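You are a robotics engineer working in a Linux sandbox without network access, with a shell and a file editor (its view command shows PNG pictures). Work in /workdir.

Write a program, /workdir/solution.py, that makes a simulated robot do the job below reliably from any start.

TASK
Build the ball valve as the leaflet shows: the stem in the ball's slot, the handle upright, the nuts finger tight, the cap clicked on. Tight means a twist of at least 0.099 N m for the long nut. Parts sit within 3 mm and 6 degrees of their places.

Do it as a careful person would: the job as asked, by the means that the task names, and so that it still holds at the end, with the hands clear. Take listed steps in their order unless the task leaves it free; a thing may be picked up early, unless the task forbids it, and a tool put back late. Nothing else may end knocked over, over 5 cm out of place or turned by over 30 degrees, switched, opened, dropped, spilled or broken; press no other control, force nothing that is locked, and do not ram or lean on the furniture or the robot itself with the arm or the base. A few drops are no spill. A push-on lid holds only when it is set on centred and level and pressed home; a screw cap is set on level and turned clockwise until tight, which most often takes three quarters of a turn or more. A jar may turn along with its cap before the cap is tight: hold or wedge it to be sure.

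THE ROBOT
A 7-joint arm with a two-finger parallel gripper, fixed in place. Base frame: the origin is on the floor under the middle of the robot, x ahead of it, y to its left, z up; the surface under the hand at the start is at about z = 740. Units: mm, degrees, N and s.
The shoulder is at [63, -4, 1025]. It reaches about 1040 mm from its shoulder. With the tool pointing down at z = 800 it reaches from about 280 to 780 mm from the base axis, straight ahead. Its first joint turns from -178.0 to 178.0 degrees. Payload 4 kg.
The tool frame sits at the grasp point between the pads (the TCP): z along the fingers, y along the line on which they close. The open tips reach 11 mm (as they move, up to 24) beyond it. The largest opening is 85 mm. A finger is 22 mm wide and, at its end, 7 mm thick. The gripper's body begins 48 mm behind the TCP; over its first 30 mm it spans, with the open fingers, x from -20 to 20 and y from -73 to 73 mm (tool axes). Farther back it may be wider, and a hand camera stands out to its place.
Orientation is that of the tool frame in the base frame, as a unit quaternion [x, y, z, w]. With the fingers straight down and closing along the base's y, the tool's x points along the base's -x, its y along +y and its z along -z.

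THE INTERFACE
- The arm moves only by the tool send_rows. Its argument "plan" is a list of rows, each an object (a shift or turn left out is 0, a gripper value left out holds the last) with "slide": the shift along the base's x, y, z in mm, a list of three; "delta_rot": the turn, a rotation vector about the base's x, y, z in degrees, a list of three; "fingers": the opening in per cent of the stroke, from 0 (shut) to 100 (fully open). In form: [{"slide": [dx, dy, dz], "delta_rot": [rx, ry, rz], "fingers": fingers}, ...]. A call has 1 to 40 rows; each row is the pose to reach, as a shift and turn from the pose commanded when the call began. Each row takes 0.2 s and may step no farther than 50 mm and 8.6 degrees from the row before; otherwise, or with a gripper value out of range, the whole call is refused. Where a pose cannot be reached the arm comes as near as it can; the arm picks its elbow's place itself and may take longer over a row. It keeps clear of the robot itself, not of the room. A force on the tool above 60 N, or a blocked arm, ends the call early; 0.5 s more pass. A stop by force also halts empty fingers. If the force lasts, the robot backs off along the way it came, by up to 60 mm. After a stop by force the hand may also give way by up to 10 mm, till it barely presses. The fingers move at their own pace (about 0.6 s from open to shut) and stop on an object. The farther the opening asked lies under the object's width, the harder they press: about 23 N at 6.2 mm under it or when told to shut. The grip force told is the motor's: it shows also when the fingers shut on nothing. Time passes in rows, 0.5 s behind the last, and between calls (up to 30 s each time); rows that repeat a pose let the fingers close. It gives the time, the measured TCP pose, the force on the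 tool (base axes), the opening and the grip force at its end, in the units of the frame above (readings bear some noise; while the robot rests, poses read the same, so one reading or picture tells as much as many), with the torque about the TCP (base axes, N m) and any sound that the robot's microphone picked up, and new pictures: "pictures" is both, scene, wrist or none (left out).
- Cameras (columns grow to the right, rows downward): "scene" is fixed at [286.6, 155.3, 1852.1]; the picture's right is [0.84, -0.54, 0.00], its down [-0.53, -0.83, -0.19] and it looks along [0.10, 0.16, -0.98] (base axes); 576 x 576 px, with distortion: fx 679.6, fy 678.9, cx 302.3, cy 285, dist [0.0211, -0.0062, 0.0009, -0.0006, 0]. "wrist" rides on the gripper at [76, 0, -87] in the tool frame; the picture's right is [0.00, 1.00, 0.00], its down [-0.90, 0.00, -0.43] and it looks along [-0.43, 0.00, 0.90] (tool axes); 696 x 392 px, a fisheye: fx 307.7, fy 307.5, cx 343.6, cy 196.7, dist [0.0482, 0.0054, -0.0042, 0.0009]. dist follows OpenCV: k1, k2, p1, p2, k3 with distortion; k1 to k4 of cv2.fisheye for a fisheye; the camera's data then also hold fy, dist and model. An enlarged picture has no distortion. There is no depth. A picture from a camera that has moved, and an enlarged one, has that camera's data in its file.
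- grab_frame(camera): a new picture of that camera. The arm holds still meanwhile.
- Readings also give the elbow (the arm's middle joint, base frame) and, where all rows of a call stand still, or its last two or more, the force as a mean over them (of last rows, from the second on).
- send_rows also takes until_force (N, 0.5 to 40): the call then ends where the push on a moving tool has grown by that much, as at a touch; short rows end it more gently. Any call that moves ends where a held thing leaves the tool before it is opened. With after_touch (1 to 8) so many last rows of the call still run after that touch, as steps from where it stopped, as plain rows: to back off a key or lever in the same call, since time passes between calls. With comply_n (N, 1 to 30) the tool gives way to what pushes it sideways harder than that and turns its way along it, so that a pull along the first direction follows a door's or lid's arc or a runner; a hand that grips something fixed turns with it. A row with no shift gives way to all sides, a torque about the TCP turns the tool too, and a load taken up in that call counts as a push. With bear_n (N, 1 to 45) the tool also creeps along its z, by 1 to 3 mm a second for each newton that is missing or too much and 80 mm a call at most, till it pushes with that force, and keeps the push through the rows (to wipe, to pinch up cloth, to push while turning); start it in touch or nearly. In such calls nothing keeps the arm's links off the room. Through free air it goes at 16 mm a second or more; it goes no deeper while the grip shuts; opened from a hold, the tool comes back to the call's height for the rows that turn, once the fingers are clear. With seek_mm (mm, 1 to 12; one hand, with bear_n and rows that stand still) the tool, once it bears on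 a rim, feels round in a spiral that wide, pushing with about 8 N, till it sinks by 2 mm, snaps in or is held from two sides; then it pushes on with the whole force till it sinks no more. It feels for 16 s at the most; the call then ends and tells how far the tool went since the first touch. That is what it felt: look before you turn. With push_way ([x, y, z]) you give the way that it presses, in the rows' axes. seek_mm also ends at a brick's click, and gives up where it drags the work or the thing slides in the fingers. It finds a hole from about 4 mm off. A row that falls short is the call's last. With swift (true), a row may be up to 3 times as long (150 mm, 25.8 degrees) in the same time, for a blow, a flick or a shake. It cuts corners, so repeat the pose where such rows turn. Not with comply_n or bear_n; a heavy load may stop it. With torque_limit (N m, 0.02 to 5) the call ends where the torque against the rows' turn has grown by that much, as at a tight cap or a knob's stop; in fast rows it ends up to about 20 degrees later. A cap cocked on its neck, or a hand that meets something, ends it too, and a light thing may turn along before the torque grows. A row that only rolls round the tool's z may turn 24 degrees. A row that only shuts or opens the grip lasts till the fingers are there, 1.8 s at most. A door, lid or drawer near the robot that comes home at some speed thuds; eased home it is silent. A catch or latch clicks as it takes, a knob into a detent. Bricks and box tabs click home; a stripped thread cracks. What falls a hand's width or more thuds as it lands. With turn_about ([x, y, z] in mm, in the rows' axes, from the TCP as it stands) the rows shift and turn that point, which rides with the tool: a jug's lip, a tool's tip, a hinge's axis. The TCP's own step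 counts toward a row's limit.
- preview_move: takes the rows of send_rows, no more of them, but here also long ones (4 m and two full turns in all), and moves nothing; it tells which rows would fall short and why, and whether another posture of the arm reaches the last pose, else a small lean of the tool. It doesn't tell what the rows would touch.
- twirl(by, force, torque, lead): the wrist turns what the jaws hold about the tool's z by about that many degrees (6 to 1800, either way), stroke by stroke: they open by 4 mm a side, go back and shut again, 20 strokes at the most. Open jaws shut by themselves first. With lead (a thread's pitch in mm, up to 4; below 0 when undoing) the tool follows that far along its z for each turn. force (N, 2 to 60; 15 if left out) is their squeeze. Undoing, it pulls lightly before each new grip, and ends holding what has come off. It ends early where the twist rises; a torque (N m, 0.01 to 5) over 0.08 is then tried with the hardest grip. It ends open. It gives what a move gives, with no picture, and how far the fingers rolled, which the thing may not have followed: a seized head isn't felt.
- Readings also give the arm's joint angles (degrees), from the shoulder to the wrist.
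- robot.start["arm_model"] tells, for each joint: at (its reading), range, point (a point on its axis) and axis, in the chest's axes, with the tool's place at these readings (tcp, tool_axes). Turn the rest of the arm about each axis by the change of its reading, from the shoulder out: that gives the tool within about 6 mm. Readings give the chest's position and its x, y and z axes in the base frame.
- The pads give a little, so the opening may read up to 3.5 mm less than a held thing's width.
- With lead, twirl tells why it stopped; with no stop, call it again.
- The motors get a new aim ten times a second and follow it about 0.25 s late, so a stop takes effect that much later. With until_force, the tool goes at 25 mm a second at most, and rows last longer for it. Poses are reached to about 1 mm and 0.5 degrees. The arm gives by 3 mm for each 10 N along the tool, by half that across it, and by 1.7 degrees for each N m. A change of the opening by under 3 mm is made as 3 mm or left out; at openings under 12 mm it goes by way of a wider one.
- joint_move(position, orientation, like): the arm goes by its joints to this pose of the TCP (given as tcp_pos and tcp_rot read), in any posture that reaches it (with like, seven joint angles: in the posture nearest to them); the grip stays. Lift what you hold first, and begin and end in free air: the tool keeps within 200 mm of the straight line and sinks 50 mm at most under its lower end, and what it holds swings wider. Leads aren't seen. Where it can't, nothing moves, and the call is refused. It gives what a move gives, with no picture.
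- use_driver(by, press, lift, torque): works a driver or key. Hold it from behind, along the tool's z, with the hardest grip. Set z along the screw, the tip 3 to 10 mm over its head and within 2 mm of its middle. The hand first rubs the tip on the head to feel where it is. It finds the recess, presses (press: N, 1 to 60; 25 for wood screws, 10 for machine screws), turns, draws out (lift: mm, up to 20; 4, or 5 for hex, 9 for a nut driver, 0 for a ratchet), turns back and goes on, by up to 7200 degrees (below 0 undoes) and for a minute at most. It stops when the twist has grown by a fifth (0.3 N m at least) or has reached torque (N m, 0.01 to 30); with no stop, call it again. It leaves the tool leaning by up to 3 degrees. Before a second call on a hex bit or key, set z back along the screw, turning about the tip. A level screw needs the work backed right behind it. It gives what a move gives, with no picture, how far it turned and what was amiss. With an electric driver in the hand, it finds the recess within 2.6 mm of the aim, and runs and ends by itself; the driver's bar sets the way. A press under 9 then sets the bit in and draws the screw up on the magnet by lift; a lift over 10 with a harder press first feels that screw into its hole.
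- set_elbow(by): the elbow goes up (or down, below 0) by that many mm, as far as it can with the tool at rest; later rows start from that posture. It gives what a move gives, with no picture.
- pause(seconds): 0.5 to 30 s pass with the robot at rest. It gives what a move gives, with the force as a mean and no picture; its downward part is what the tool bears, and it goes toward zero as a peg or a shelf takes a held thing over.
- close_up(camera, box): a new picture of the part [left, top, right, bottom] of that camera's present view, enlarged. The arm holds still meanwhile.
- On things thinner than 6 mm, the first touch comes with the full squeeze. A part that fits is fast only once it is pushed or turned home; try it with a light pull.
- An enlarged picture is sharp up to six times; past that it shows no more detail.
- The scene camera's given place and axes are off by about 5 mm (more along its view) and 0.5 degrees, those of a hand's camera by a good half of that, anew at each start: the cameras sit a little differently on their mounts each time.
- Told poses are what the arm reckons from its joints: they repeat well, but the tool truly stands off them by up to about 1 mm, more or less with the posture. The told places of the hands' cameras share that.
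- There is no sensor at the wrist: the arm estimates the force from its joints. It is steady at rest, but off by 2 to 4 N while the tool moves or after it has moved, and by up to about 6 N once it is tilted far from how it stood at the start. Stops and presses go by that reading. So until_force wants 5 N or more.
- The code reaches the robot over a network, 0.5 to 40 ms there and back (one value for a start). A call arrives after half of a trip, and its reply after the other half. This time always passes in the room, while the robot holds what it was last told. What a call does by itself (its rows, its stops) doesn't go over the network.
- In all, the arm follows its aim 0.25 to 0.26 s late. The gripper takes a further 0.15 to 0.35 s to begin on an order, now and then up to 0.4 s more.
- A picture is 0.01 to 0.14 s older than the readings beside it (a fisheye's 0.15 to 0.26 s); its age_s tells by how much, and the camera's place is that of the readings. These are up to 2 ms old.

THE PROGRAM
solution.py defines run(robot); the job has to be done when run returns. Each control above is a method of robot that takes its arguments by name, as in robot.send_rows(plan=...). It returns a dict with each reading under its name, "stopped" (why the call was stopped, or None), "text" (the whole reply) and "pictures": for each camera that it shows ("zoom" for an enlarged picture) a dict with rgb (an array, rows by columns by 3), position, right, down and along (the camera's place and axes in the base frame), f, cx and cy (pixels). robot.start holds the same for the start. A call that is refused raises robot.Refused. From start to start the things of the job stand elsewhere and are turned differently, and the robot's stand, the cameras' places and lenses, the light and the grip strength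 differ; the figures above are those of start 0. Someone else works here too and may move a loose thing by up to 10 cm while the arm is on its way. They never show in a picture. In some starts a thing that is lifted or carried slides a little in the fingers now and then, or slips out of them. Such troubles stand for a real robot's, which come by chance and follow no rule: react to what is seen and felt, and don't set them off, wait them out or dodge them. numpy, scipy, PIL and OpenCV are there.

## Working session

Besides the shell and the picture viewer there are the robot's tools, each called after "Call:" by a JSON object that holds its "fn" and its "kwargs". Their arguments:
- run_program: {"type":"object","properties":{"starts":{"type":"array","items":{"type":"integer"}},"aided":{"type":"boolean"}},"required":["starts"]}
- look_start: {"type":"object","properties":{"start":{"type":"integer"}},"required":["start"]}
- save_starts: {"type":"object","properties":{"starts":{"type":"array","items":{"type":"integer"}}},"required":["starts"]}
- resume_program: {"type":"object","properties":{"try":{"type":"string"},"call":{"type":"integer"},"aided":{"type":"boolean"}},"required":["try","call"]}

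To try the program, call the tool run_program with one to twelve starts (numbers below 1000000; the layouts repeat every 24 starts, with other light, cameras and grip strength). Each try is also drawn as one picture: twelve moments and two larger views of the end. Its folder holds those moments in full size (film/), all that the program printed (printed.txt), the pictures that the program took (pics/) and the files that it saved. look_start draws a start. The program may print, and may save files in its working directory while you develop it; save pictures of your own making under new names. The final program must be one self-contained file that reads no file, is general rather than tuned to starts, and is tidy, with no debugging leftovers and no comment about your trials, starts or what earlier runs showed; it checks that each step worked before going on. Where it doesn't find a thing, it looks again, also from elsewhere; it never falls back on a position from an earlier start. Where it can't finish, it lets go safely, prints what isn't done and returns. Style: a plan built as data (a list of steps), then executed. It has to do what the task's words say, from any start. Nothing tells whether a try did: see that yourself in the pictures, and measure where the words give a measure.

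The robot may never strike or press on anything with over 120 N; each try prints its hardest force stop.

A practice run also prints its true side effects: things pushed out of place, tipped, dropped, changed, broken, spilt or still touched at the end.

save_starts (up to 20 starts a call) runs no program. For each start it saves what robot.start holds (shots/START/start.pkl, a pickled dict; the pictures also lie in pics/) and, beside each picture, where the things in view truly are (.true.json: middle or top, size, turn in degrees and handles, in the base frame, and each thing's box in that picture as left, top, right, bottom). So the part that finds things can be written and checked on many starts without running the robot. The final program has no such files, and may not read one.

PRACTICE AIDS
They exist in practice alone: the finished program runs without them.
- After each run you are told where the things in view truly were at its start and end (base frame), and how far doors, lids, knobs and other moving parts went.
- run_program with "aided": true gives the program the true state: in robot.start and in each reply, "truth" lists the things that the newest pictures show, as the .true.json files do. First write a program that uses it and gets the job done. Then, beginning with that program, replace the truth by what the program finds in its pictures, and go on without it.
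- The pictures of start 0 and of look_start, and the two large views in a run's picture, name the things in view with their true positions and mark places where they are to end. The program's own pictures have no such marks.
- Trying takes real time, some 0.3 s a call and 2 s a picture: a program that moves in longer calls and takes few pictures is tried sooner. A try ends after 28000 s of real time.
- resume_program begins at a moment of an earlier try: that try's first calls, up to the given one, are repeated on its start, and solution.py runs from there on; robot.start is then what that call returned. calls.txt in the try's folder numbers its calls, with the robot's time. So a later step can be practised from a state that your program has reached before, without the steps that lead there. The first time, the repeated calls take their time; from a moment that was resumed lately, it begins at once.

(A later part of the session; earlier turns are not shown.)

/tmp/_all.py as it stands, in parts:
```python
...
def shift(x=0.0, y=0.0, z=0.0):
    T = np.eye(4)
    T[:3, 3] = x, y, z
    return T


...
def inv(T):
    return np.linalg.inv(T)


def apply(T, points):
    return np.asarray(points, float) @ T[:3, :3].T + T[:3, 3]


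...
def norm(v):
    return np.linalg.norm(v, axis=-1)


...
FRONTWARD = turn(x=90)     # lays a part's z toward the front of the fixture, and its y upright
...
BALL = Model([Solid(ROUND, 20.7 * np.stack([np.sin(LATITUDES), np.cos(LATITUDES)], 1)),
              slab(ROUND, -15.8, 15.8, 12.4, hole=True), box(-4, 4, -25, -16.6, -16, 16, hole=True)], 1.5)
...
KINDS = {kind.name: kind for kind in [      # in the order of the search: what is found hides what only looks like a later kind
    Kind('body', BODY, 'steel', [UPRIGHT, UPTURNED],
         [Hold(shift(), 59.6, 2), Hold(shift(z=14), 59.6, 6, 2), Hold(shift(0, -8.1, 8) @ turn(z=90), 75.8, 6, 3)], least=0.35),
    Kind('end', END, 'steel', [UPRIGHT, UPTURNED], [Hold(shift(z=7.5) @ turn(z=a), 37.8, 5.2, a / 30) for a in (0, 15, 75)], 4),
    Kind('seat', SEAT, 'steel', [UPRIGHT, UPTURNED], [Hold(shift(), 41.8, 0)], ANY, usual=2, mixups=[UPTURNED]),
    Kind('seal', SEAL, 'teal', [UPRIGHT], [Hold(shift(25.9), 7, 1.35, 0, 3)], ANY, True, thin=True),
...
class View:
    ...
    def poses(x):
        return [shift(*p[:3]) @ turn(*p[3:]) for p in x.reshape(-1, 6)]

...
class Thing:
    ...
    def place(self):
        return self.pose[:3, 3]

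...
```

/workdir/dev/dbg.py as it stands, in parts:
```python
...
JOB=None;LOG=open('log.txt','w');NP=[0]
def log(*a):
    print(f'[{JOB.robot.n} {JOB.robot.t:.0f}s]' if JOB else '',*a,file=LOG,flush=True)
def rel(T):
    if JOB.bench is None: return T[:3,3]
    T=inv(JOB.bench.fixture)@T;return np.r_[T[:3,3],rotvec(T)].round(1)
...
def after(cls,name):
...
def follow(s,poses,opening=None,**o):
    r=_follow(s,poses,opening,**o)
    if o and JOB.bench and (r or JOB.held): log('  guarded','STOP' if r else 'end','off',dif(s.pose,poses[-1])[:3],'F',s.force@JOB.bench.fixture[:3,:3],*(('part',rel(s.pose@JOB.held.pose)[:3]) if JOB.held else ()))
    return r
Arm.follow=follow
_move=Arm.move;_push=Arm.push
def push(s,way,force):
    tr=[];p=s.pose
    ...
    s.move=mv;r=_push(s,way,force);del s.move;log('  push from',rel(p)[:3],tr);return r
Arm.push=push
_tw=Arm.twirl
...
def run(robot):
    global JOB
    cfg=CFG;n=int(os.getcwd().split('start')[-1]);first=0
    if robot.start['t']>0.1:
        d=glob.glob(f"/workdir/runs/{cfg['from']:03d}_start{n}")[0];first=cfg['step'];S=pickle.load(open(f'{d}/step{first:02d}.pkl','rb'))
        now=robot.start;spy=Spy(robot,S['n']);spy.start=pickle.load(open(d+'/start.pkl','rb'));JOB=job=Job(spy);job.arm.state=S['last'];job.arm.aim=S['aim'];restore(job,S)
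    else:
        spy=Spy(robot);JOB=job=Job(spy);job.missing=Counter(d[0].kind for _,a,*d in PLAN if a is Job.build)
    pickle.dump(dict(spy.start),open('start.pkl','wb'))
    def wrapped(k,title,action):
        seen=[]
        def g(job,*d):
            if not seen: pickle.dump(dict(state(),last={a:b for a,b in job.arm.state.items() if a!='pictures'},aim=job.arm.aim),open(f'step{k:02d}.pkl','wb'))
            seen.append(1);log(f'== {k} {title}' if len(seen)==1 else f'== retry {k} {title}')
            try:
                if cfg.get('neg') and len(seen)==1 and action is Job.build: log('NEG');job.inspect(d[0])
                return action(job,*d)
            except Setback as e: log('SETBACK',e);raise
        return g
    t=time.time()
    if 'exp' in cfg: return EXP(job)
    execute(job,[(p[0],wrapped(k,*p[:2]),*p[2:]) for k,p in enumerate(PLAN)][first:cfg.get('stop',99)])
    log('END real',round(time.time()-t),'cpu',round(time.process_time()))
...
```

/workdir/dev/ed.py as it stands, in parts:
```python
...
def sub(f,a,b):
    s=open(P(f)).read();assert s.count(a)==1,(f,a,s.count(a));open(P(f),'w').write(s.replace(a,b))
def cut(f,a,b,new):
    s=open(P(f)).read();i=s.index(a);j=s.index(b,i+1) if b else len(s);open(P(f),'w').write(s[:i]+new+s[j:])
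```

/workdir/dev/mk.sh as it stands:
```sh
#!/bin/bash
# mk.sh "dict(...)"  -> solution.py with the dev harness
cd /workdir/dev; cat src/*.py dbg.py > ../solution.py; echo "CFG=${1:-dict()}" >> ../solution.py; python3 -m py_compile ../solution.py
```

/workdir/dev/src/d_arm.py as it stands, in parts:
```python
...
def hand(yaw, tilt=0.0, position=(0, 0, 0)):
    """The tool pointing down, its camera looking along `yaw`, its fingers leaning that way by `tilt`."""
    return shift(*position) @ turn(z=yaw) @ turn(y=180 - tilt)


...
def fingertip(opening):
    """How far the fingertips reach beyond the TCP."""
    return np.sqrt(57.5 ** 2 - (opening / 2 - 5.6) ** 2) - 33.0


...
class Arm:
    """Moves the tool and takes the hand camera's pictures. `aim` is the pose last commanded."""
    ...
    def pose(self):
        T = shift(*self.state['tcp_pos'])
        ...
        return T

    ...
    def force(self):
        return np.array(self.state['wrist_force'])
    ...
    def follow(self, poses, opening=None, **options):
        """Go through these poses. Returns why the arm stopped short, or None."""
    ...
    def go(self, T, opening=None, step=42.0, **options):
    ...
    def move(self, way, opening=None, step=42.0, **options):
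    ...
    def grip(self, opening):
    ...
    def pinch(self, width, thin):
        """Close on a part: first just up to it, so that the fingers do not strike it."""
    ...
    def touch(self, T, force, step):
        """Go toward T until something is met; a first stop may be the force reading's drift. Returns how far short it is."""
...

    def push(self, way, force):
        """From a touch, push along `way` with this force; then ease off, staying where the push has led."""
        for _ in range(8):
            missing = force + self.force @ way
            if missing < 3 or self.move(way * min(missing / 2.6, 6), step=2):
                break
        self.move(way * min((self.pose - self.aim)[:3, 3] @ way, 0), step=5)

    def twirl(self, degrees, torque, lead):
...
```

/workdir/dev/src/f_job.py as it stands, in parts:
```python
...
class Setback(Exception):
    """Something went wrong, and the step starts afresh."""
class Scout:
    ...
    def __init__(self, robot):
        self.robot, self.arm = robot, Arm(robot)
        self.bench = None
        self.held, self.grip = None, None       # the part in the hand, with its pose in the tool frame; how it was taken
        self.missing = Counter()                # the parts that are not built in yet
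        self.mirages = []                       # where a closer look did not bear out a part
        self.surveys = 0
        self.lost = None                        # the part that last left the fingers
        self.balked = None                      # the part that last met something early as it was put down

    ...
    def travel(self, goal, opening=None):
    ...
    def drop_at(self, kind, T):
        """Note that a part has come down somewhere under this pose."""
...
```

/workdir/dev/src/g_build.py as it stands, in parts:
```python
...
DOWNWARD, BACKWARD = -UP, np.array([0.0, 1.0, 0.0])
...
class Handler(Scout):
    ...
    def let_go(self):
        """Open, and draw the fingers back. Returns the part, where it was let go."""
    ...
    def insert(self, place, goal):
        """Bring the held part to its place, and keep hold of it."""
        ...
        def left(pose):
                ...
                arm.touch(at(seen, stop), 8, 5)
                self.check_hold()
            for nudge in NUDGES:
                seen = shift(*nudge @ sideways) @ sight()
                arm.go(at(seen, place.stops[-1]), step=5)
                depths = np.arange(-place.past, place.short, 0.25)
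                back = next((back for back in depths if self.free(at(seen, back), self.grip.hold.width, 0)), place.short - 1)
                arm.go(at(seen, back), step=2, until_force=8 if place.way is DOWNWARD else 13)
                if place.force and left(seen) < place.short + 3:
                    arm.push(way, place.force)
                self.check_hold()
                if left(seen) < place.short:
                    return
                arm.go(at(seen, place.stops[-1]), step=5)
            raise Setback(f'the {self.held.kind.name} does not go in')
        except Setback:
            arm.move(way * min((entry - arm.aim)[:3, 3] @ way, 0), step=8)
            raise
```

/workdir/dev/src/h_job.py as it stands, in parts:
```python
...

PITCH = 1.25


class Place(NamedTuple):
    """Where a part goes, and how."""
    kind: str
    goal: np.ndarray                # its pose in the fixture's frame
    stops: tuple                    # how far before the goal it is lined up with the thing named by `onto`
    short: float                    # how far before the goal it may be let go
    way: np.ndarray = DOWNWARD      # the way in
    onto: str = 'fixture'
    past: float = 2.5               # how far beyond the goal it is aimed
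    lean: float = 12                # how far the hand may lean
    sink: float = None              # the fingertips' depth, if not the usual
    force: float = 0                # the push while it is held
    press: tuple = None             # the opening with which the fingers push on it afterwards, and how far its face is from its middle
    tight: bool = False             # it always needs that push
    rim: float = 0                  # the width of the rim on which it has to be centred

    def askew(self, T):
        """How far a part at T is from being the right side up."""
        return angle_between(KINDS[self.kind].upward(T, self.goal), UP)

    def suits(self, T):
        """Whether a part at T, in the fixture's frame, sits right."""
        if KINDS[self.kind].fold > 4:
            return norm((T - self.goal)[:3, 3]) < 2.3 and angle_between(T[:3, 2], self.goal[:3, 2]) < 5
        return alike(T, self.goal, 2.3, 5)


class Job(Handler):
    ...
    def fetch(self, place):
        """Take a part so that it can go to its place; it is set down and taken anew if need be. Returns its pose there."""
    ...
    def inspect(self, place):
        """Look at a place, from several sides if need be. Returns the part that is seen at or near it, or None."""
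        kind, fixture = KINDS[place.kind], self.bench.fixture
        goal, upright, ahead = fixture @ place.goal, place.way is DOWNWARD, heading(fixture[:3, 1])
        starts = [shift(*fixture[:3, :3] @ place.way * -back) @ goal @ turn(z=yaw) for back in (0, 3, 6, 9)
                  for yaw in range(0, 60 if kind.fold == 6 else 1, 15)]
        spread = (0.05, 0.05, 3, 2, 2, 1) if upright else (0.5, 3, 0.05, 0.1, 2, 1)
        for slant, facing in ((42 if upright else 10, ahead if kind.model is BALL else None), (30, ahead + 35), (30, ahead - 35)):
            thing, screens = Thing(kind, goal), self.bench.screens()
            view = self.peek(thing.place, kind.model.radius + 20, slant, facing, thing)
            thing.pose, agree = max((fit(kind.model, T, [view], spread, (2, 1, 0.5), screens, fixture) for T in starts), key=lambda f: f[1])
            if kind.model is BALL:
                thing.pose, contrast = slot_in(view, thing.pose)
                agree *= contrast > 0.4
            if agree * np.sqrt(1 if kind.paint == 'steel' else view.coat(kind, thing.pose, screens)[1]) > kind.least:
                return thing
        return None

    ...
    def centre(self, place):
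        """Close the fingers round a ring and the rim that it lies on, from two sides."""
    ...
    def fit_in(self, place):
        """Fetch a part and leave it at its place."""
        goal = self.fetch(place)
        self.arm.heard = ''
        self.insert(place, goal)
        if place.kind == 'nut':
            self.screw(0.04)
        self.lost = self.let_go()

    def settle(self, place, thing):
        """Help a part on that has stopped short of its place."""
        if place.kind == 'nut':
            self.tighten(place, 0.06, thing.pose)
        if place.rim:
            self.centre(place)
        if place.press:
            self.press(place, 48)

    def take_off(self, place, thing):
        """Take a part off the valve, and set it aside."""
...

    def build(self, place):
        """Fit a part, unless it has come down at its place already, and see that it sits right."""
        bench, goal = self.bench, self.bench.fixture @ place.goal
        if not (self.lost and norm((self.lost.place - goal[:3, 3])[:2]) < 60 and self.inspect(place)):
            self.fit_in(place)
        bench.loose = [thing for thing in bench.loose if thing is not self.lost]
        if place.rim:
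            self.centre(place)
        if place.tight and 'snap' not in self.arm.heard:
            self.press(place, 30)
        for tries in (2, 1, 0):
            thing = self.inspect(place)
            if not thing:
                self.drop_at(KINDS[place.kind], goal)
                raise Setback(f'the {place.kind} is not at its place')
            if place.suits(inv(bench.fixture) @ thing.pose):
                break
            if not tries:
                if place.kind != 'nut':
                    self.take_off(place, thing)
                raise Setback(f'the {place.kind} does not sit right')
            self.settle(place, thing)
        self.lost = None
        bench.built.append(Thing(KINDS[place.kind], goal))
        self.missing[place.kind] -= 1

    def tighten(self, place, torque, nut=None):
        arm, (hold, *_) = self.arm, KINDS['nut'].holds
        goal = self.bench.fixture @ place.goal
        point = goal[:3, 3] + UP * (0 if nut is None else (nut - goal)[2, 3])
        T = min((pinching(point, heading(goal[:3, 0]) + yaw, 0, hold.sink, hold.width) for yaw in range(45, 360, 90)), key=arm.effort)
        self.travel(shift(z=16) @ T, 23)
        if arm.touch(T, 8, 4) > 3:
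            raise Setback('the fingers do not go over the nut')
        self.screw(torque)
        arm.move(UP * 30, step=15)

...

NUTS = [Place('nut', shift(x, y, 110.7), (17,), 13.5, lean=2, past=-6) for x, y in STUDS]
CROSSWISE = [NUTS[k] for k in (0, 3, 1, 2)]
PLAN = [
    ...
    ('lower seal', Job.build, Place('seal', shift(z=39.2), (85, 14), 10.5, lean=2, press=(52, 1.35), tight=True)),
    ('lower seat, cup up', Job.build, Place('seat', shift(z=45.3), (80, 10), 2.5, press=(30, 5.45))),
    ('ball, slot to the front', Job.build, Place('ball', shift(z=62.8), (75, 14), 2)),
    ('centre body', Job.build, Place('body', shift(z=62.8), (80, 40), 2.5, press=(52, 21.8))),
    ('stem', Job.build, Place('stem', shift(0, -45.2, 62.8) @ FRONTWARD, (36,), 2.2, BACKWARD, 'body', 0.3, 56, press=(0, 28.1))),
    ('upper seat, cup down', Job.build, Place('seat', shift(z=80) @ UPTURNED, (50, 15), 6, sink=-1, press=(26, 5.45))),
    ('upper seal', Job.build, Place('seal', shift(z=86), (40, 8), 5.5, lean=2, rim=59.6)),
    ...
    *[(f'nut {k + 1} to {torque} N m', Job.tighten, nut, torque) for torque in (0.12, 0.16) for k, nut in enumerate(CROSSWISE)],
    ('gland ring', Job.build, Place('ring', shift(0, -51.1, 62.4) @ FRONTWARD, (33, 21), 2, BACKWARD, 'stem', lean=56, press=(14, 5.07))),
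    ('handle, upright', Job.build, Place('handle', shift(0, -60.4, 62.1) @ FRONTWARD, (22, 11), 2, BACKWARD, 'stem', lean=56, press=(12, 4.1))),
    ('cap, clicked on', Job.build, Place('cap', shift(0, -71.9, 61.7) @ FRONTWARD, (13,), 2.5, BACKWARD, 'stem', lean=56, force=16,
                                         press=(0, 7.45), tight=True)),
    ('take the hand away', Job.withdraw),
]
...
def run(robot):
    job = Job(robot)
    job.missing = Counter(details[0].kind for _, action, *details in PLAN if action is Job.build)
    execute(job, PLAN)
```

```bash
cd /workdir; cat dev/src/c_view.py
```

```text
# ---------------------------------------------------------------- pictures


# Each paint's tint (red against green, blue against green, lightness; all as logarithms) and its scatter.
PAINTS = {
    'table': ((-0.20, -0.17, 4.75), (0.04, 0.035, 0.40)),
    'tray': ((0.00, 0.03, 4.52), (0.03, 0.03, 0.15)),
    'steel': ((-0.01, -0.05, 5.00), (0.08, 0.06, 0.50)),
    'black': ((0.02, 0.01, 3.80), (0.04, 0.04, 0.30)),
    'teal': ((-0.46, -0.14, 4.85), (0.10, 0.06, 0.40)),
    'brass': ((0.20, -0.70, 4.70), (0.12, 0.22, 0.50)),
    'red': ((0.95, -0.08, 4.60), (0.28, 0.12, 0.50)),
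    'blue': ((-0.23, 0.25, 4.55), (0.10, 0.11, 0.40)),
}


def tint(rgb):
    c = np.log(rgb + 4)
    return np.stack([c[..., 0] - c[..., 1], c[..., 2] - c[..., 1], c.mean(-1)], -1)


class View:
    """A picture with its camera; `mount` corrects the camera's told pose, and `hand` is the gripper's shape and pose."""

    def __init__(self, picture, mount=np.eye(4), hand=()):
        self.data, self.hand = picture, list(hand)
        self.rgb = picture['rgb'].astype(np.float32)
        told = np.eye(4)
        told[:3] = np.stack([picture[k] for k in ('right', 'down', 'along', 'position')], 1)
        told[:3, :3] = Rotation.from_matrix(told[:3, :3]).as_matrix()
        self.told = told
        self.pose = told @ mount

    @property
    def eye(self):
        return self.pose[:3, 3]

    def project(self, points, pose=None):
        p, d = apply(inv(self.pose if pose is None else pose), points), self.data
        x, y, z = p[..., 0], p[..., 1], p[..., 2]
        if d.get('model') == 'fisheye':
            r = np.hypot(x, y) + 1e-9
            t = np.arctan2(r, z)
            scale = t * np.polyval([*d['dist'][::-1], 1], t * t) / r
            u, v = x * scale, y * scale
        else:
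            u, v = x / np.maximum(z, 1), y / np.maximum(z, 1)
            if 'dist' in d:
                k1, k2, p1, p2, k3 = d['dist']
                r2 = np.minimum(u * u + v * v, 1)
                scale = 1 + r2 * (k1 + r2 * (k2 + r2 * k3))
                u, v = (u * scale + 2 * p1 * u * v + p2 * (r2 + 2 * u * u),
                        v * scale + 2 * p2 * u * v + p1 * (r2 + 2 * v * v))
        return np.stack([d['cx'] + d['f'] * u, d['cy'] + d.get('fy', d['f']) * v], -1)

    def shows(self, uv, margin=3):
        h, w = self.rgb.shape[:2]
        return (uv[..., 0] > margin) & (uv[..., 0] < w - 1 - margin) & (uv[..., 1] > margin) & (uv[..., 1] < h - 1 - margin)

    def scale(self, point):
        """Pixels per mm at this point."""
        return self.data['f'] / max(apply(inv(self.pose), point)[2], 1)

    @cached_property
    def tone(self):
        """The picture, smoothed, with its dark tones spread."""
        return cv2.GaussianBlur(np.sqrt(self.rgb + 10) * 20, (0, 0), 1.0)

    @cached_property
    def cast(self):
        """How the picture's colours are off, going by the table and the trays in it."""
        t = tint(cv2.resize(self.rgb, (100, 100), interpolation=cv2.INTER_AREA)).reshape(-1, 3)
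        off = np.concatenate([t - PAINTS['table'][0], (t - PAINTS['tray'][0])[::3]])
        cast = np.zeros(3)
        for width in (0.1, 0.08, 0.06, 0.05, 0.04, 0.03):
            weight = np.exp(-0.5 * (((off - cast) / [width, width, 4 * width]) ** 2).sum(1))
            cast = weight @ off / (weight.sum() + 1)
        return cast

    def paint(self, name, rgb):
        """How likely these colours of the picture are this paint and no other."""
        t = tint(rgb) - self.cast
        odds = {k: np.exp(-0.5 * (((t - mean) / scatter) ** 2).sum(-1)) / np.prod(scatter) for k, (mean, scatter) in PAINTS.items()}
        return (odds[name] / (sum(odds.values()) + 1)).astype(np.float32)

    def coat(self, kind, T, screens=()):
        """What share of the thing is in sight, and how far that share has the thing's paint."""
        points = apply(T, kind.model.core[:300])
        uv = self.project(points)
        uv = uv[self.shows(uv) & ~screened(points, self.eye, [*screens, *self.hand])]
        return len(uv) / len(points), self.paint(kind.paint, sample(self.rgb, uv)).mean() if len(uv) else 0.0

    def plan(self, middle, half, scale):
        """The picture as from straight above: `half` mm round `middle` and at its height, `scale` pixels to a mm."""
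        n = int(half * scale)
        steps = np.arange(-n, n + 1) / scale
        uv = self.project(middle + np.dstack([*np.meshgrid(steps, -steps), np.zeros((len(steps),) * 2)]))
        smooth = cv2.GaussianBlur(self.rgb, (0, 0), max(0.4 * self.scale(middle) / scale, 0.3))
        x, y, z = (self.eye - middle) * scale
        plan = View({'rgb': sample(smooth, uv), 'position': self.eye, 'right': (1, 0, 0), 'down': (0, -1, 0), 'along': (0, 0, -1),
                     'f': z, 'cx': n + x, 'cy': n - y})
        return plan, self.shows(uv)

    def trace(self, model, T, screens=()):
        """The model's visible edge points, their places and normals in the picture, and their weights."""
        k, weight = model.visible(T, self.eye, screens)
        points = model.points[k]
        uv = self.project(apply(T, points))
        along = self.project(apply(T, points + 0.1 * model.tangents[k])) - uv
        weight = weight * np.minimum(norm(along) / (0.1 * self.scale(T[:3, 3])), 1)
        seen = self.shows(uv)
        return points[seen], uv[seen], unit(along[seen])[:, ::-1] * [1, -1], weight[seen]

    def nearest_edge(self, uv, normal, reach):
        """How far along each normal the best edge lies (pixels), and how distinct it is (0 to 1)."""
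        n = int(np.ceil(reach)) + 2
        steps = np.arange(-n, n + 1.0)
        line = uv[:, None] + normal[:, None] * steps[:, None]
        side = normal[:, None, ::-1] * [1.5, -1.5]
        left, middle, right = (sample(self.tone, line + k * side) for k in (-1, 0, 1))
        across = norm(np.gradient(left + middle + right, axis=1)) / 3
        power = np.maximum(across - norm(left - right) / 3, 0)
        peak = np.zeros_like(power, bool)
        peak[:, 1:-1] = (across[:, 1:-1] >= across[:, :-2]) & (across[:, 1:-1] > across[:, 2:])
        merit = peak * power / (power + 8) * np.exp(-(steps / reach) ** 2)
        best = np.clip(merit.argmax(1), 1, 2 * n - 1)
        rows = np.arange(len(uv))
        a, b, c = (across[rows, best + k] for k in (-1, 0, 1))
        fine = np.clip(0.5 * (a - c) / np.minimum(a - 2 * b + c, -1e-6), -0.5, 0.5)
        found = power[rows, best] * peak[rows, best]
        return steps[best] + fine, found ** 2 / (found ** 2 + 9)


def sample(image, uv):
    flat = uv.reshape(-1, uv.shape[-2], 2).astype(np.float32)
    out = cv2.remap(image, flat, None, cv2.INTER_LINEAR, borderMode=cv2.BORDER_REPLICATE)
    return out.reshape(uv.shape[:-1] + image.shape[2:])


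def grain(rgb):
    """The edges' doubled direction at each pixel, longer where they are more distinct."""
    gx, gy = (cv2.Sobel(np.sqrt(rgb + 10) * 20, cv2.CV_32F, a, 1 - a, scale=0.125) for a in (1, 0))
    xx, yy, xy = (gx * gx).sum(2), (gy * gy).sum(2), (gx * gy).sum(2)
    return cv2.GaussianBlur(np.dstack([xx - yy, 2 * xy]) / (xx + yy + 60)[..., None], (0, 0), 0.8)


def stencil(plan, model, T, size):
    """What the model looks like in a plan view: its edges' doubled direction, and its silhouette against its surround."""
    _, uv, normal, weight = plan.trace(model, T)
    corner = len(plan.rgb) // 2 - size
    out = np.zeros((2 * size + 1, 2 * size + 1, 3), np.float32)
    u, v = np.clip(np.round(uv).astype(int) - corner, 0, 2 * size).T
    nx, ny = normal.T
    np.add.at(out, (v, u), np.stack([nx * nx - ny * ny, 2 * nx * ny, 0 * nx], 1) * weight[:, None] / (weight.sum() + 1e-6))
    u, v = np.clip(np.round(plan.project(apply(T, model.core))).astype(int) - corner, 0, 2 * size).T
    inside = np.zeros(out.shape[:2], np.uint8)
    inside[v, u] = 1
    inside = cv2.morphologyEx(inside, cv2.MORPH_CLOSE, np.ones((3, 3)))
    around = cv2.dilate(inside, np.ones((7, 7))) - cv2.dilate(inside, np.ones((3, 3)))
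    out[..., 2] = 0.5 * (inside / inside.sum() - around / around.sum())
    return out


def search(kind, view, middle, half, rests):
    """The likeliest poses of a thing that rests within `half` mm of `middle`, a point on the ground."""
    scale = min(24 / kind.model.radius, 1.6)
    found = []
    for rest in rests:
        centre = middle + rest[:3, 3]
        level = apply(placed(rest, centre), kind.model.points[kind.model.visible(placed(rest, centre), view.eye)[0]])[:, 2].mean()
        stretch = (view.eye[2] - level) / (view.eye[2] - centre[2])
        size = int(kind.model.radius * scale * norm(view.eye - centre) / (view.eye[2] - centre[2])) + 5
        origin = view.eye + (centre - view.eye) * stretch
        plan, shown = view.plan(origin, half + size / scale, scale)
        field = np.dstack([grain(plan.rgb), view.paint(kind.paint, plan.rgb)]) * shown[..., None]
        poses = [placed(turn(z=yaw) @ rest, centre) for yaw in kind.yaws(rest)]
        scores = np.stack([cv2.matchTemplate(field, stencil(plan, kind.model, T, size), cv2.TM_CCORR) for T in poses])
        best = scores.max(0)
        for v, u in np.argwhere((best >= cv2.dilate(best, np.ones((9, 9)))) & (best > 0.25)):
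            away = (np.array([u, v]) - len(best) // 2) * [1, -1] / scale / stretch
            found.append((best[v, u], shift(*away) @ poses[scores[:, v, u].argmax()]))
    return sorted(found, key=lambda f: -f[0])[:40]


def fit(model, T, views, spread, reaches=(1.6, 0.9, 0.5), screens=(), axes=np.eye(4)):
    """Pull the model's edges onto the pictures' edges. `spread` is how unsure the pose is in its three
    shifts and three turns, along `axes`. Returns the pose and the share of edges that agree with it."""
    start, x = T, np.zeros(6)
    spread = np.maximum(np.array(spread, float), 1e-4)

    def moved(x):
        step = axes[:3, :3] @ x[:3], axes[:3, :3] @ x[3:]
        return placed(turn(*step[1]) @ start, start[:3, 3] + step[0])

    agree = 0.0
    for reach in reaches:
        traces = [(view, view.trace(model, moved(x), [*screens, *view.hand])) for view in views]
        traces = [(view, t) for view, t in traces if len(t[0]) > 8]
        if not traces:
            return T, 0.0
        for _ in range(3):
            T = moved(x)
            nudged = [moved(x + 0.01 * e) for e in np.eye(6)]
            rows, gaps, weights, shares, fine = [], [], [], [], []
            for view, (points, _, normal, weight) in traces:
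                scale = view.scale(T[:3, 3])
                uv = view.project(apply(T, points))
                gap, distinct = view.nearest_edge(uv, normal, max(reach * scale, 2))
                rows.append(np.stack([((view.project(apply(N, points)) - uv) * normal).sum(1) for N in nudged], 1) * 100 / scale)
                gaps.append(gap / scale)
                weights.append(weight * distinct)
                shares.append(weight)
                fine.append(np.full(len(gap), max(0.4, 1.2 / scale)))
            J, gap, weight, share, fine = (np.concatenate(c) for c in (rows, gaps, weights, shares, fine))
            step = np.zeros(6)
            for _ in range(4):
                w = weight / (1 + ((gap - J @ step) / (0.4 * reach)) ** 2) * 600 / share.sum()
                step = np.linalg.solve(J.T @ (J * w[:, None]) + np.diag(spread ** -2), J.T @ (w * gap) - x / spread ** 2)
            x = x + step
            agree = (weight * np.exp(-((gap - J @ step) / fine) ** 2)).sum() / share.sum()
    return moved(x), agree


def merit(kind, T, views, agree, screens):
    """How well a fitted pose bears out: by its edges, by its paint, and by how much of it is in sight."""
    seen, paint = np.array([view.coat(kind, T, screens) for view in views]).T
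    return agree * np.sqrt((seen * paint).sum() / (seen.sum() + 1e-6)) * min(1, seen.max() / 0.6)


def slot_in(view, T):
    """The ball's pose, turned to the darkest upright stripe on its near side; and how much darker than both flanks that is."""
    x, z = (a.ravel() for a in np.meshgrid([-1, 0, 1], np.linspace(-6, 9, 12)))
    stripes = [np.stack([u, -np.sqrt(20.7 ** 2 - u ** 2 - z ** 2), z], 1) for u in (3 * x, x - 5.5, x + 5.5)]
    ahead = heading(apply(inv(T), view.eye)) + 90
    poses = [T @ turn(z=ahead + yaw) for yaw in np.arange(-56, 57.0)]
    light = np.log(view.rgb.mean(2) + 4)
    slot, left, right = (sample(light, view.project(np.stack([apply(U, stripe) for U in poses]))).mean(1) for stripe in stripes)
    best = (np.minimum(left, right) - slot).argmax()
    T, _ = fit(BALL, poses[best], [view], (0.5, 0.5, 0.01, 0.01, 0.01, 4), (0.9, 0.5))
    return T, min(left[best], right[best]) - slot[best]


def calibrate(views, fixture):
    """The hand camera's true mount and the fixture's pose, from pictures of the fixture; and how well they fit."""
    marks = np.array([(x, y, z) for x, y in STUDS for z in (38, 110)] + [(x, y, 10) for x in (-76, 76) for y in (-58, 58)])
    fits = [fit(FIXTURE, fixture, [view], (8, 8, 6, 0.5, 0.5, 3), (9, 6, 3.5, 2, 1, 0.5)) for view in views]
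    seen = [view.project(apply(T, marks)) for view, (T, _) in zip(views, fits)]
    spreads = np.array([(2, 2, 3, 0.3, 0.3, 0.3), (20, 20, 10, 0.1, 0.1, 5)] + [(0.3, 0.3, 0.3, 0.04, 0.04, 0.04)] * len(views))

    def poses(x):
        return [shift(*p[:3]) @ turn(*p[3:]) for p in x.reshape(-1, 6)]

    def misfit(x):
        mount, moved, *wobbles = poses(x)
        gaps = [view.project(apply(fixture @ moved, marks), view.told @ mount @ wobble) - uv for view, wobble, uv in zip(views, wobbles, seen)]
        return np.concatenate([x / spreads.ravel(), np.ravel(gaps) / 0.4])

    mount, moved, *_ = poses(least_squares(misfit, np.zeros(spreads.size)).x)
    return mount, fixture @ moved, min(agree for _, agree in fits)


def find_leaflet(views, fixture):
    """The leaflet's pose, from the patch behind the fixture where no picture shows bare table."""
    tables = [cv2.GaussianBlur(view.paint('table', view.rgb), (0, 0), 4) for view in views]

    def bare(poses, inset):
        edge = [(x, inset, 0) for x in np.linspace(-190, 190, 30)] + [(s * (210 - inset), y, 0) for s in (-1, 1) for y in range(25, 130, 8)]
        points = np.stack([apply(T, edge) for T in poses])
        places = [view.project(points) for view in views]
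        return np.max([sample(table, uv) * view.shows(uv) for table, view, uv in zip(tables, views, places)], 0).mean(1)

    best, steps = fixture @ shift(0, 170), np.linspace(-1, 1, 17)
    for span, turned, inset in ((240, 20, 22), (40, 6, 7), (10, 2, 4)):
        poses = [best @ shift(span * a, span * b / 2) @ turn(z=turned * c) for a in steps for b in steps for c in steps[::2]]
        best = poses[(bare(poses, -inset) - 2 * bare(poses, inset)).argmax()]
    return best
```

```bash
cd /workdir/dev; cat > /tmp/e.py <<'EOF'
from ed import *
# arm
sub('src/d_arm.py','''    def push(self, way, force):
        """From a touch, push along `way` with this force; then ease off, staying where the push has led."""
        for _ in range(8):
            missing = force + self.force @ way
            if missing < 3 or self.move(way * min(missing / 2.6, 6), step=2):
                break
        self.move(way * min((self.pose - self.aim)[:3, 3] @ way, 0), step=5)
''','''    def bear(self, way, force):
        """From a touch, push along `way` with this force."""
        for _ in range(8):
            missing = force + self.force @ way
            if missing < 3 or self.move(way * min(missing / 2.6, 6), step=2):
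                break

    def push(self, way, force):
        """Bear on something; then ease off, staying where the push has led."""
        self.bear(way, force)
        self.move(way * min((self.pose - self.aim)[:3, 3] @ way, 0), step=5)
''')
sub('src/f_job.py','''        self.balked = None ''','''        self.clicked = False                    # whether the cap has been heard to catch
        self.balked = None ''')
# insert: no force any more
sub('src/g_build.py','''                if place.force and left(seen) < place.short + 3:
                    arm.push(way, place.force)
''','')
sub('src/h_job.py','''    force: float = 0                # the push while it is held
''','')
sub('src/h_job.py','''    rim: float = 0                  # the width of the rim on which it has to be centred
''','''    rim: float = 0                  # the width of the rim on which it has to be centred
    fast: bool = False              # it cannot simply be pulled off again
    sure: float = 0.4               # the merit with which it has to be seen there
''')
cut('src/h_job.py','        spread = (0.05, 0.05, 3, 2, 2, 1) if upright','            thing, screens = Thing','''        spread = (0.05, 0.05, 3, 2, 2, 1) if upright else (0.5, 3, 0.4, 2.5, 2, 1)
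        above = [(42, ahead if kind.model is BALL else None), (30, ahead + 35), (30, ahead - 35)]
        for slant, facing in above if upright else [(35, ahead + 90), (35, ahead - 90), (10, None)]:
''')
sub('src/h_job.py',"screens)[1]) > kind.least:","screens)[1]) > place.sure:")
sub('src/h_job.py','''        self.arm.heard = ''
        self.insert(place, goal)
''','''        self.insert(place, goal)
''')
sub('src/h_job.py','''            self.press(place, 48)
''','''            self.press(place, 48 if place.way is DOWNWARD else 25)
''')
cut('src/h_job.py','    def build(self, place):','    def tighten(self','''    def landed(self, place):
        """The part that last left the fingers, if it has come down at or near the place."""
        near = self.lost and norm((self.lost.place - apply(self.bench.fixture, place.goal[:3, 3]))[:2]) < 60
        thing = self.inspect(place) if near else None
        if thing:
            self.bench.loose = [other for other in self.bench.loose if other is not self.lost]
        return thing

    def confirm(self, place):
        """See that a part sits right, and help it on if it does not."""
        bench, goal = self.bench, self.bench.fixture @ place.goal
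        for tries in (2, 1, 0):
            thing = self.inspect(place)
            if not thing:
                self.drop_at(KINDS[place.kind], goal)
                raise Setback(f'the {place.kind} is not at its place')
            if place.suits(inv(bench.fixture) @ thing.pose):
                break
            if not tries:
                if not place.fast:
                    self.take_off(place, thing)
                raise Setback(f'the {place.kind} does not sit right')
            self.settle(place, thing)
        self.lost = None
        bench.built.append(Thing(KINDS[place.kind], goal))
        self.missing[place.kind] -= 1

    def build(self, place):
        if not self.landed(place):
            self.fit_in(place)
        if place.rim:
            self.centre(place)
        if place.tight:
            self.press(place, 30)
        self.confirm(place)

    def draw_stem(self):
        """Push the stem in as far as it goes; then take it by its pin, just before the handle, and draw it out a little."""
        arm, fixture = self.arm, self.bench.fixture
        self.press(STEM_PLACE, 8)
        T = fixture @ hand(90, 10, (0, -65.8, 58.5)) @ shift(11, 0, -fingertip(PIN))
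        self.travel(shift(*fixture[:3, 1] * -14) @ T, PIN + 8)
        arm.touch(T, 6, 3)
        arm.pinch(PIN, False)
        held = abs(arm.opening - PIN) < 2
        arm.move(fixture[:3, 1] * -2.8 * held)
        arm.grip(PIN + 8)
        arm.move(fixture[:3, 1] * -14)
        if not held:
            raise Setback('the fingers did not get hold of the pin')

    def click(self, place):
        """Push the held cap onto the pin while bearing on it sideways, which keeps the stem from sliding back in."""
        arm, (side, way) = self.arm, self.bench.fixture[:3, :2].T
        ready = arm.aim
        arm.heard = ''
        arm.bear(side, 25)
        for _ in range(16 if (arm.pose - ready)[:3, 3] @ side < 11 else 0):
            if arm.follow([shift(*way * 1.2) @ arm.aim] * 2) or 'snap' in arm.heard or arm.force @ way < -22:
                break
        self.clicked = 'snap' in arm.heard
        arm.go(shift(*way * ((arm.pose - ready)[:3, 3] @ way)) @ ready, step=8)
        if not self.clicked:
            arm.go(shift(*way * -place.stops[0]) @ ready, step=4)
            raise Setback('the cap did not click')
        arm.push(way, 14)

    def click_on(self, place):
        """Fit the cap. With the stem right in, the handle stops the cap before it can catch; so the stem is drawn out first."""
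        if not self.clicked:
            if thing := self.landed(place):
                self.take_off(place, thing)
                raise Setback('the cap only hangs on the pin')
            self.draw_stem()
            before = shift(*self.bench.fixture[:3, 1] * -5) @ self.fetch(place)
            self.insert(place, before)
            self.click(place)
            self.lost = self.let_go()
        self.confirm(place)

''')
sub('src/h_job.py','PITCH = 1.25\n','PITCH = 1.25        # of the studs\' thread\nPIN = 5.8           # the width of the stem\'s end, which takes the cap\n')
sub('src/h_job.py',"13.5, lean=2, past=-6)","13.5, lean=2, past=-6, fast=True)")
sub('src/h_job.py',"CROSSWISE =","STEM_PLACE = Place('stem', shift(0, -45.2, 62.8) @ FRONTWARD, (36,), 2.2, BACKWARD, 'body', 0.3, 56, press=(0, 28.1), sure=0.35)\nCROSSWISE =")
sub('src/h_job.py',"('stem', Job.build, Place('stem', shift(0, -45.2, 62.8) @ FRONTWARD, (36,), 2.2, BACKWARD, 'body', 0.3, 56, press=(0, 28.1))),","('stem', Job.build, STEM_PLACE),")
sub('src/h_job.py',"press=(30, 5.45))","press=(30, 5.45), sure=0.52)")
sub('src/h_job.py',"press=(26, 5.45))","press=(26, 5.45), sure=0.45)")
sub('src/h_job.py',"(75, 14), 2))","(75, 14), 2, sure=0.25))")
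sub('src/h_job.py',"press=(52, 21.8))","press=(52, 21.8), sure=0.35)")
sub('src/h_job.py',"lean=56, press=(12, 4.1))),","lean=56,\n                                         press=(12, 4.1), sure=0.33)),")
cut('src/h_job.py',"    ('cap, clicked on'","    ('take the hand away'","""    ('cap, clicked on', Job.click_on, Place('cap', shift(0, -71.9, 62.2) @ FRONTWARD, (12,), 1.5, BACKWARD, 'stem', 0, 56,
                                            press=(0, 7.45), fast=True, sure=0.35)),
""")
sub('src/h_job.py',"if action is Job.build)","if action in (Job.build, Job.click_on))")
sub('dbg.py',"if a is Job.build)","if a in (Job.build,Job.click_on))")
sub('dbg.py','''_move=Arm.move;_push=Arm.push
def push(s,way,force):''','''_move=Arm.move;_push=Arm.bear
def push(s,way,force):''')
sub('dbg.py','Arm.push=push','Arm.bear=push\n@after(Job,"click")\ndef _(s,r,pre,t,place): log(" clicked",rel(s.arm.pose@s.held.pose)[:3],s.arm.force@s.bench.fixture[:3,:3],s.arm.opening)\n@after(Job,"draw_stem")\ndef _(s,r,pre,t): log(" drawn",rel(s.arm.pose)[:3])')
sub('dbg.py',"    if o and JOB.bench and","    if len(poses)==2 and poses[0] is poses[1] and JOB.held: log('    ',rel(s.pose@JOB.held.pose)[:3],(s.force@JOB.bench.fixture[:3,:3]).round(1),s.opening)\n    if o and JOB.bench and")
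EOF
cat ed.py; PYTHONPATH=. python3 /tmp/e.py; grep -n "coat" /workdir/runs/029_start58/log.txt | grep -E "ball|handle|cap|ring" | cut -c1-150 | head -12; ./mk.sh "{'from':29,'step':25}"
```

```text
def P(f): return '/workdir/dev/src/'+f+('' if f.endswith('.py') else '.py') if not f.startswith('/') else f
def sub(f,a,b):
    s=open(P(f)).read();assert s.count(a)==1,(f,a,s.count(a));open(P(f),'w').write(s.replace(a,b))
def cut(f,a,b,new):
    s=open(P(f)).read();i=s.index(a);j=s.index(b,i+1) if b else len(s);open(P(f),'w').write(s[:i]+new+s[j:])
50:[147 264s]  inspect ball None [0.17, 0.2, 0.21] coat [1.   0.68] [0. 0. 0. 0. 0. 0.] true-est [ -62.12 -162.58  -46.65] tilt 0 yaw -27 s017
61:[180 301s]  inspect ball True [0.76] coat [1.   0.66] [-0.1 -0.   1.4 -0.  -0.1  1.6] true-est [1.04 2.06 0.48] tilt 0 yaw 1 s025
363:[1054 2504s]  inspect ring None [0.32, 0.29, 0.28] coat [0.77 0.  ] [0. 0. 0. 0. 0. 0.] true-est [210.19 -48.88 -45.32] tilt 90 yaw -0 s152
379:[1104 2573s]  inspect ring True [0.87] coat [0.75 0.98] [ 0.8 -0.3  0.   0.  -0.2  0.5] true-est [ 1.68  0.12 -0.17] tilt 90 yaw -179 s161
382:[1117 2599s]  inspect handle None [0.27, 0.16, 0.18] coat [0.86 0.  ] [0. 0. 0. 0. 0. 0.] true-est [261.82 -38.96 -21.04] tilt 90 yaw -0 s162
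391:[1153 2651s]  inspect handle False [0.43, 0.49] coat [0.94 0.94] [ 1.7 -2.6 -0.   0.  -1.7 -0.1] true-est [ 1.67 -0.47 -0.88] tilt 87 yaw 179 s168
395:[1168 2672s]  inspect handle True [0.42] coat [0.83 0.96] [ 0.2 -0.9 -0.   0.  -0.4  0.7] true-est [ 0.96  0.23 -0.88] tilt 87 yaw 180 s169
398:[1179 2691s]  inspect cap None [0.14, 0.24, 0.24] coat [0.91 0.  ] [0. 0. 0. 0. 0. 0.]  s170
407:[1217 2746s]  inspect cap True [0.67] coat [0.9  0.62] [ 0.6 -0.3 -0.   0.  -0.5  0.3]  s175Traceback (most recent call last):
  File "/tmp/e.py", line 3, in <module>
    sub('src/d_arm.py','''    def push(self, way, force):
    ~~~^^^^^^^^^^^^^^^^^^^^^^^^^^^^^^^^^^^^^^^^^^^^^^^^^^
            """From a touch, push along `way` with this force; then ease off, staying where the push has led."""
            ^^^^^^^^^^^^^^^^^^^^^^^^^^^^^^^^^^^^^^^^^^^^^^^^^^^^^^^^^^^^^^^^^^^^^^^^^^^^^^^^^^^^^^^^^^^^^^^^^^^^
    ...<15 lines>...
            self.move(way * min((self.pose - self.aim)[:3, 3] @ way, 0), step=5)
            ^^^^^^^^^^^^^^^^^^^^^^^^^^^^^^^^^^^^^^^^^^^^^^^^^^^^^^^^^^^^^^^^^^^^
    ''')
    ^^^^
  File "/workdir/dev/ed.py", line 3, in sub
    s=open(P(f)).read();assert s.count(a)==1,(f,a,s.count(a));open(P(f),'w').write(s.replace(a,b))
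      ~~~~^^^^^^
FileNotFoundError: [Errno 2] No such file or directory: '/workdir/dev/src/src/d_arm.py'
```

Call:
{"fn": "resume_program", "kwargs": {"try": "029_start58", "call": 1043, "aided": true}}

```text
start 58: the program ran to its end; ended at 2665 s after 123 calls; force stops 0; side effects: none; picture: runs/035_start58/film.png
truly, at the start (base frame, mm): body seal middle [353.0, 602.0, 755.0], turned -45.0 degrees; body seal middle [294.0, 655.0, 755.0], turned -46.0 degrees; ball seat middle [231.0, 707.0, 746.0], turned -53.0 degrees; ball seat middle [227.0, 560.0, 745.0], turned -57.0 degrees; slotted ball middle [275.0, 364.0, 756.0], turned -72.0 degrees; centre body middle [294.0, 491.0, 763.0], turned -127.0 degrees; upper valve end middle [88.0, 606.0, 755.0], turned -51.0 degrees; stud washer middle [578.0, 319.0, 747.0], turned -30.0 degrees; stud washer middle [617.0, 296.0, 747.0], turned -47.0 degrees; stud washer middle [656.0, 251.0, 747.0], turned -65.0 degrees; stud washer middle [700.0, 262.0, 755.0], turned -45.0 degrees; valve stem middle [472.0, 250.0, 752.0], turned -45.0 degrees; gland ring middle [512.0, 216.0, 757.0], turned -45.0 degrees; wing handle middle [549.0, 180.0, 781.0], turned -45.0 degrees; long nut middle [440.0, 123.0, 746.0], turned -100.0 degrees; long nut middle [331.0, 320.0, 746.0], turned 62.0 degrees
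truly, at the end (base frame, mm): centre body middle [432.0, 432.0, 804.0], turned -45.0 degrees; upper valve end middle [435.0, 435.0, 836.0], turned -45.0 degrees; stud washer middle [435.0, 476.0, 838.0], turned 48.0 degrees; stud washer middle [434.0, 394.0, 838.0], turned 75.0 degrees; stud washer middle [394.0, 435.0, 838.0], turned 2.0 degrees; stud washer middle [476.0, 435.0, 838.0], turned 56.0 degrees; valve stem middle [404.0, 404.0, 802.0], turned -45.0 degrees; gland ring middle [399.0, 398.0, 802.0], turned 135.0 degrees; wing handle middle [393.0, 392.0, 801.0], turned 135.0 degrees; long nut middle [435.0, 476.0, 851.0], turned -60.0 degrees; long nut middle [435.0, 394.0, 851.0], turned 6.0 degrees; long nut middle [476.0, 435.0, 851.0], turned 140.0 degrees; long nut middle [394.0, 435.0, 851.0], turned -60.0 degrees; stem cap middle [384.0, 384.0, 801.0], turned -45.0 degrees; ball valve leaflet middle [546.0, 661.0, 873.0], turned -44.0 degrees
The valve is built.
```

```bash
cd /workdir; cut -c1-190 runs/035_start58/log.txt | head -120
```

```text
[1043 2486s] == 25 gland ring
[1046 2489s]  spot ring [0.83] 0cpu s000
[1049 2493s]  measure ring 0.81 [ 208.7 -100.1   17.   -20.4 -116.3 -116.4] fits [0.88, 0.87, 0.88, 0.88, 0.87, 0.87, 0.87, 0.85] true-est [1.53 0.13 0.08] tilt 90 yaw -0 0cpu s001
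[1049 2493s]  plan_fit None 0cpu
[1049 2493s]  plan_fit w22 s7.5 o32 pick yaw 135 tilt 10 roll -39 -> [  0.  -51.1  62.4] yaw 0 tilt 10 roll 175 0cpu
[1049 2493s]  plan_aside w22 s7.5 o32 pick yaw -180 tilt 30 roll 15 -> [  50. -150.   11.] yaw 135 tilt 30 roll -32 0cpu
[1059 2506s]  pick g30.5 0.88 moved [-0.   0.5  0.  -0.   0.  -0. ] op 21.6 carry [-0.66  0.   -0.71] s002
[1061 2512s]   guarded STOP off [ 0.2 -0.2  1.5] F [ 2.62 -0.64 -0.1 ] part [  50.2 -150.2   11. ]
[1066 2519s]  spot ring [0.75] 0cpu s003
[1069 2523s]  measure ring 0.77 [  49.5 -150.8   11.    41.5  101.1  101.1] fits [0.84, 0.84, 0.58, 0.84, 0.84, 0.77, 0.84, 0.84] true-est [0.79 0.13 0.11] tilt 90 yaw -45 0cpu s004
[1069 2523s]  plan_fit w22 s7.5 o32 pick yaw 135 tilt 10 roll -38 -> [  0.  -51.1  62.4] yaw 0 tilt 10 roll 175 0cpu
[1079 2536s]  pick g33.5 0.9 moved [-0.1  0.3  0.   0.  -0.  -0. ] op 21.6 carry [ 0.01  0.   -0.67] s005
[1083 2545s]  line_up firm 0.81 [ 1.   0.6  0.   0.  -0.   0. ] slid 0.83 [ 0.5  0.7  0.6 -0.   0.3 -0. ] onto 0.56 [ 0.3 -1.1 -0.   0. ] op 21.6 s006
[1085 2547s]   guarded end off [-0.9 -0.3 -0.5] F [ 0.42 -1.27  0.9 ] part [ -0.6 -73.4  62. ]
[1087 2548s]  line_up firm 0.82 [-0.5 -0.5  0.  -0.   0.  -0. ] slid 0.82 [-0.8 -0.5  0.4 -0.   0.6 -0. ] onto 0.73 [ 0.4 -1.  -0.   0.1] op 21.6 s007
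[1089 2552s]   guarded end off [-0.2 -0.5 -0.2] F [ 0.21 -1.2   1.  ] part [  0.2 -51.1  62.3]
[1095 2560s]  inspect ring True [0.83] coat [0.76 0.98] [ 0.4 -0.4 -0.   0.  -0.1  0.5] true-est [ 1.68  0.12 -0.17] tilt 90 yaw -179 s008
[1095 2560s] == 26 handle, upright
[1098 2564s]  spot handle [0.85, 0.16, 0.1, 0.09, 0.0, 0.0] 1cpu s009
[1101 2568s]  measure handle 0.55 [ 258.7 -100.3   40.6    0.2 -127.1 -127.2] fits [0.73, 0.73, 0.61, 0.58] true-est [3.12 0.96 0.41] tilt 90 yaw -0 0cpu s010
[1101 2568s]  plan_fit w18.4 s3.7 o28.4 pick yaw -180 tilt 0 roll 24 -> [  0.  -60.4  62.1] yaw 0 tilt -0 roll 175 0cpu
[1111 2581s]  pick g28.2 0.59 moved [ 1.9  0.2 -0.  -0.  -0.  -0. ] op 18.4 carry [ 0.    0.   -0.56] s011
[1115 2589s]  line_up firm 0.66 [ 1.1  0.5  0.   0.  -0.   0. ] slid 0.66 [ 0.4  0.5  0.7 -0.2  0.3 -0. ] onto 0.0 [0. 0. 0. 0.] op 18.4 s012
[1117 2591s]   guarded end off [ 1.2  0.5 -0.6] F [-0.14 -0.14 -0.5 ] part [  1.2 -70.9  61.5]
[1119 2592s]  line_up firm 0.66 [ 0.   0.2  0.   0.  -0.   0. ] slid 0.7 [ 0.5 -0.  -0.6 -0.6 -0.5 -0. ] onto 0.76 [ 0.7 -0.7 -0.   0. ] op 18.4 s013
[1121 2595s]   guarded end off [ 1.   0.2 -0.4] F [-0.42 -0.14  0.  ] part [  1.6 -60.4  61.7]
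[1128 2610s]  inspect handle True [0.54] coat [0.84 0.97] [ 0.7 -0.7 -0.   0.   0.5  0.9] true-est [ 1.67  0.94 -0.88] tilt 88 yaw 180 s014
[1128 2610s] == 27 cap, clicked on
[1131 2614s]  spot cap [0.63, 0.1] 1cpu s015
[1134 2618s]  measure cap 0.62 [ 297.1 -108.7   14.    90.     4.5    4.4] fits [0.78, 0.78, 0.78, 0.76, 0.78, 0.78, 0.76, 0.61, 0.78]  1cpu s016
[1134 2618s]  plan_fit w18.5 s6 o25.5 pick yaw 6 tilt 10 roll -141 -> [  0.  -71.9  61.7] yaw 0 tilt 10 roll 174 0cpu
[1144 2634s]  pick g30.0 0.74 moved [ 0.4 -0.5 -0.  -0.  -0.  -0. ] op 18.4 carry [ 0.16  0.   -1.44] s017
[1147 2638s]  line_up firm 0.69 [ 0.9 -0.6  0.  -0.  -0.  -0. ] slid 0.77 [-0.4 -0.7  1.6 -0.2  0.2 -0.1] onto 0.54 [ 0.2 -1.3 -0.   0. ] op 18.4 s018
[1149 2642s]   guarded STOP off [ 0.8 -6.2 -0.3] F [-0.57  0.28  0.2 ] part [  1.  -77.8  61.3]
[1153 2646s]   push from [  1.6 -85.7  79.5] [(4.6, 3), (5.0, 10), (5.2, 14), (4.7, 1)]
[1161 2657s]   push from [ -0.2 -89.9  79.8] [(0.4, 15), (0.7, 25), (0.9, 29), (0.1, 2)]
[1165 2662s]  inspect cap True [0.67] coat [0.9 0.6] [ 0.9 -0.2 -0.   0.   0.2  0.3]  s019
[1165 2662s] == 28 take the hand away
[1166 2665s] END real 240 cpu 11
```

```bash
cd /workdir/dev; sed -i "s#'src/#'#g; s#'dbg.py'#'/workdir/dev/dbg.py'#g" /tmp/e.py; PYTHONPATH=. python3 /tmp/e.py && ./mk.sh "{'from':29,'step':25}" && echo ok
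```

```text
ok
```

Call:
{"fn": "resume_program", "kwargs": {"try": "029_start58", "call": 1043, "aided": true}}

```text
start 58: the program ran to its end; ended at 3230 s after 517 calls; force stops 0; side effects: none; picture: runs/036_start58/film.png
truly, at the start (base frame, mm): body seal middle [353.0, 602.0, 755.0], turned -45.0 degrees; body seal middle [294.0, 655.0, 755.0], turned -46.0 degrees; ball seat middle [231.0, 707.0, 746.0], turned -53.0 degrees; ball seat middle [227.0, 560.0, 745.0], turned -57.0 degrees; slotted ball middle [275.0, 364.0, 756.0], turned -72.0 degrees; centre body middle [294.0, 491.0, 763.0], turned -127.0 degrees; upper valve end middle [88.0, 606.0, 755.0], turned -51.0 degrees; stud washer middle [578.0, 319.0, 747.0], turned -30.0 degrees; stud washer middle [617.0, 296.0, 747.0], turned -47.0 degrees; stud washer middle [656.0, 251.0, 747.0], turned -65.0 degrees; stud washer middle [700.0, 262.0, 755.0], turned -45.0 degrees; valve stem middle [472.0, 250.0, 752.0], turned -45.0 degrees; gland ring middle [512.0, 216.0, 757.0], turned -45.0 degrees; wing handle middle [549.0, 180.0, 781.0], turned -45.0 degrees; long nut middle [440.0, 123.0, 746.0], turned -100.0 degrees; long nut middle [331.0, 320.0, 746.0], turned 62.0 degrees
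truly, at the end (base frame, mm): body seal middle [435.0, 436.0, 779.0], turned -47.0 degrees; centre body middle [432.0, 432.0, 804.0], turned -44.0 degrees; upper valve end middle [435.0, 435.0, 836.0], turned -45.0 degrees; stud washer middle [435.0, 476.0, 838.0], turned 48.0 degrees; stud washer middle [434.0, 394.0, 838.0], turned 75.0 degrees; stud washer middle [394.0, 435.0, 838.0], turned 2.0 degrees; stud washer middle [476.0, 436.0, 838.0], turned 56.0 degrees; valve stem middle [359.0, 383.0, 746.0], turned 0.0 degrees; gland ring middle [340.0, 365.0, 745.0], turned -38.0 degrees; wing handle middle [353.0, 345.0, 749.0], turned -98.0 degrees; long nut middle [435.0, 476.0, 851.0], turned -60.0 degrees; long nut middle [435.0, 394.0, 851.0], turned 6.0 degrees; long nut middle [476.0, 435.0, 851.0], turned 141.0 degrees; long nut middle [394.0, 435.0, 851.0], turned -60.0 degrees; stem cap middle [319.0, 339.0, 748.0], turned -87.0 degrees; ball valve leaflet middle [546.0, 661.0, 873.0], turned -44.0 degrees
cap, clicked on: the cap did not click
cap, clicked on: the cap did not click
cap, clicked on: the cap did not click
cap, clicked on: something lies where the cap was to be put down
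cap, clicked on: the arm did not get there
cap, clicked on: the arm did not get there
cap, clicked on: the arm did not get there
cap, clicked on: the arm did not get there
cap, clicked on: the fingers did not get hold of the pin
cap, clicked on: the fingers did not get hold of the pin
cap, clicked on: the fingers did not get hold of the pin
cap, clicked on: the fingers did not get hold of the pin
cap, clicked on: the fingers did not get hold of the pin
cap, clicked on: the fingers did not get hold of the pin
cap, clicked on: the fingers did not get hold of the pin
cap, clicked on: the fingers did not get hold of the pin
cap, clicked on: the fingers did not get hold of the pin
cap, clicked on: the fingers did not get hold of the pin
cap, clicked on: the fingers did not get hold of the pin
cap, clicked on: the fingers did not get hold of the pin
Not done: cap, clicked on; take the hand away
```

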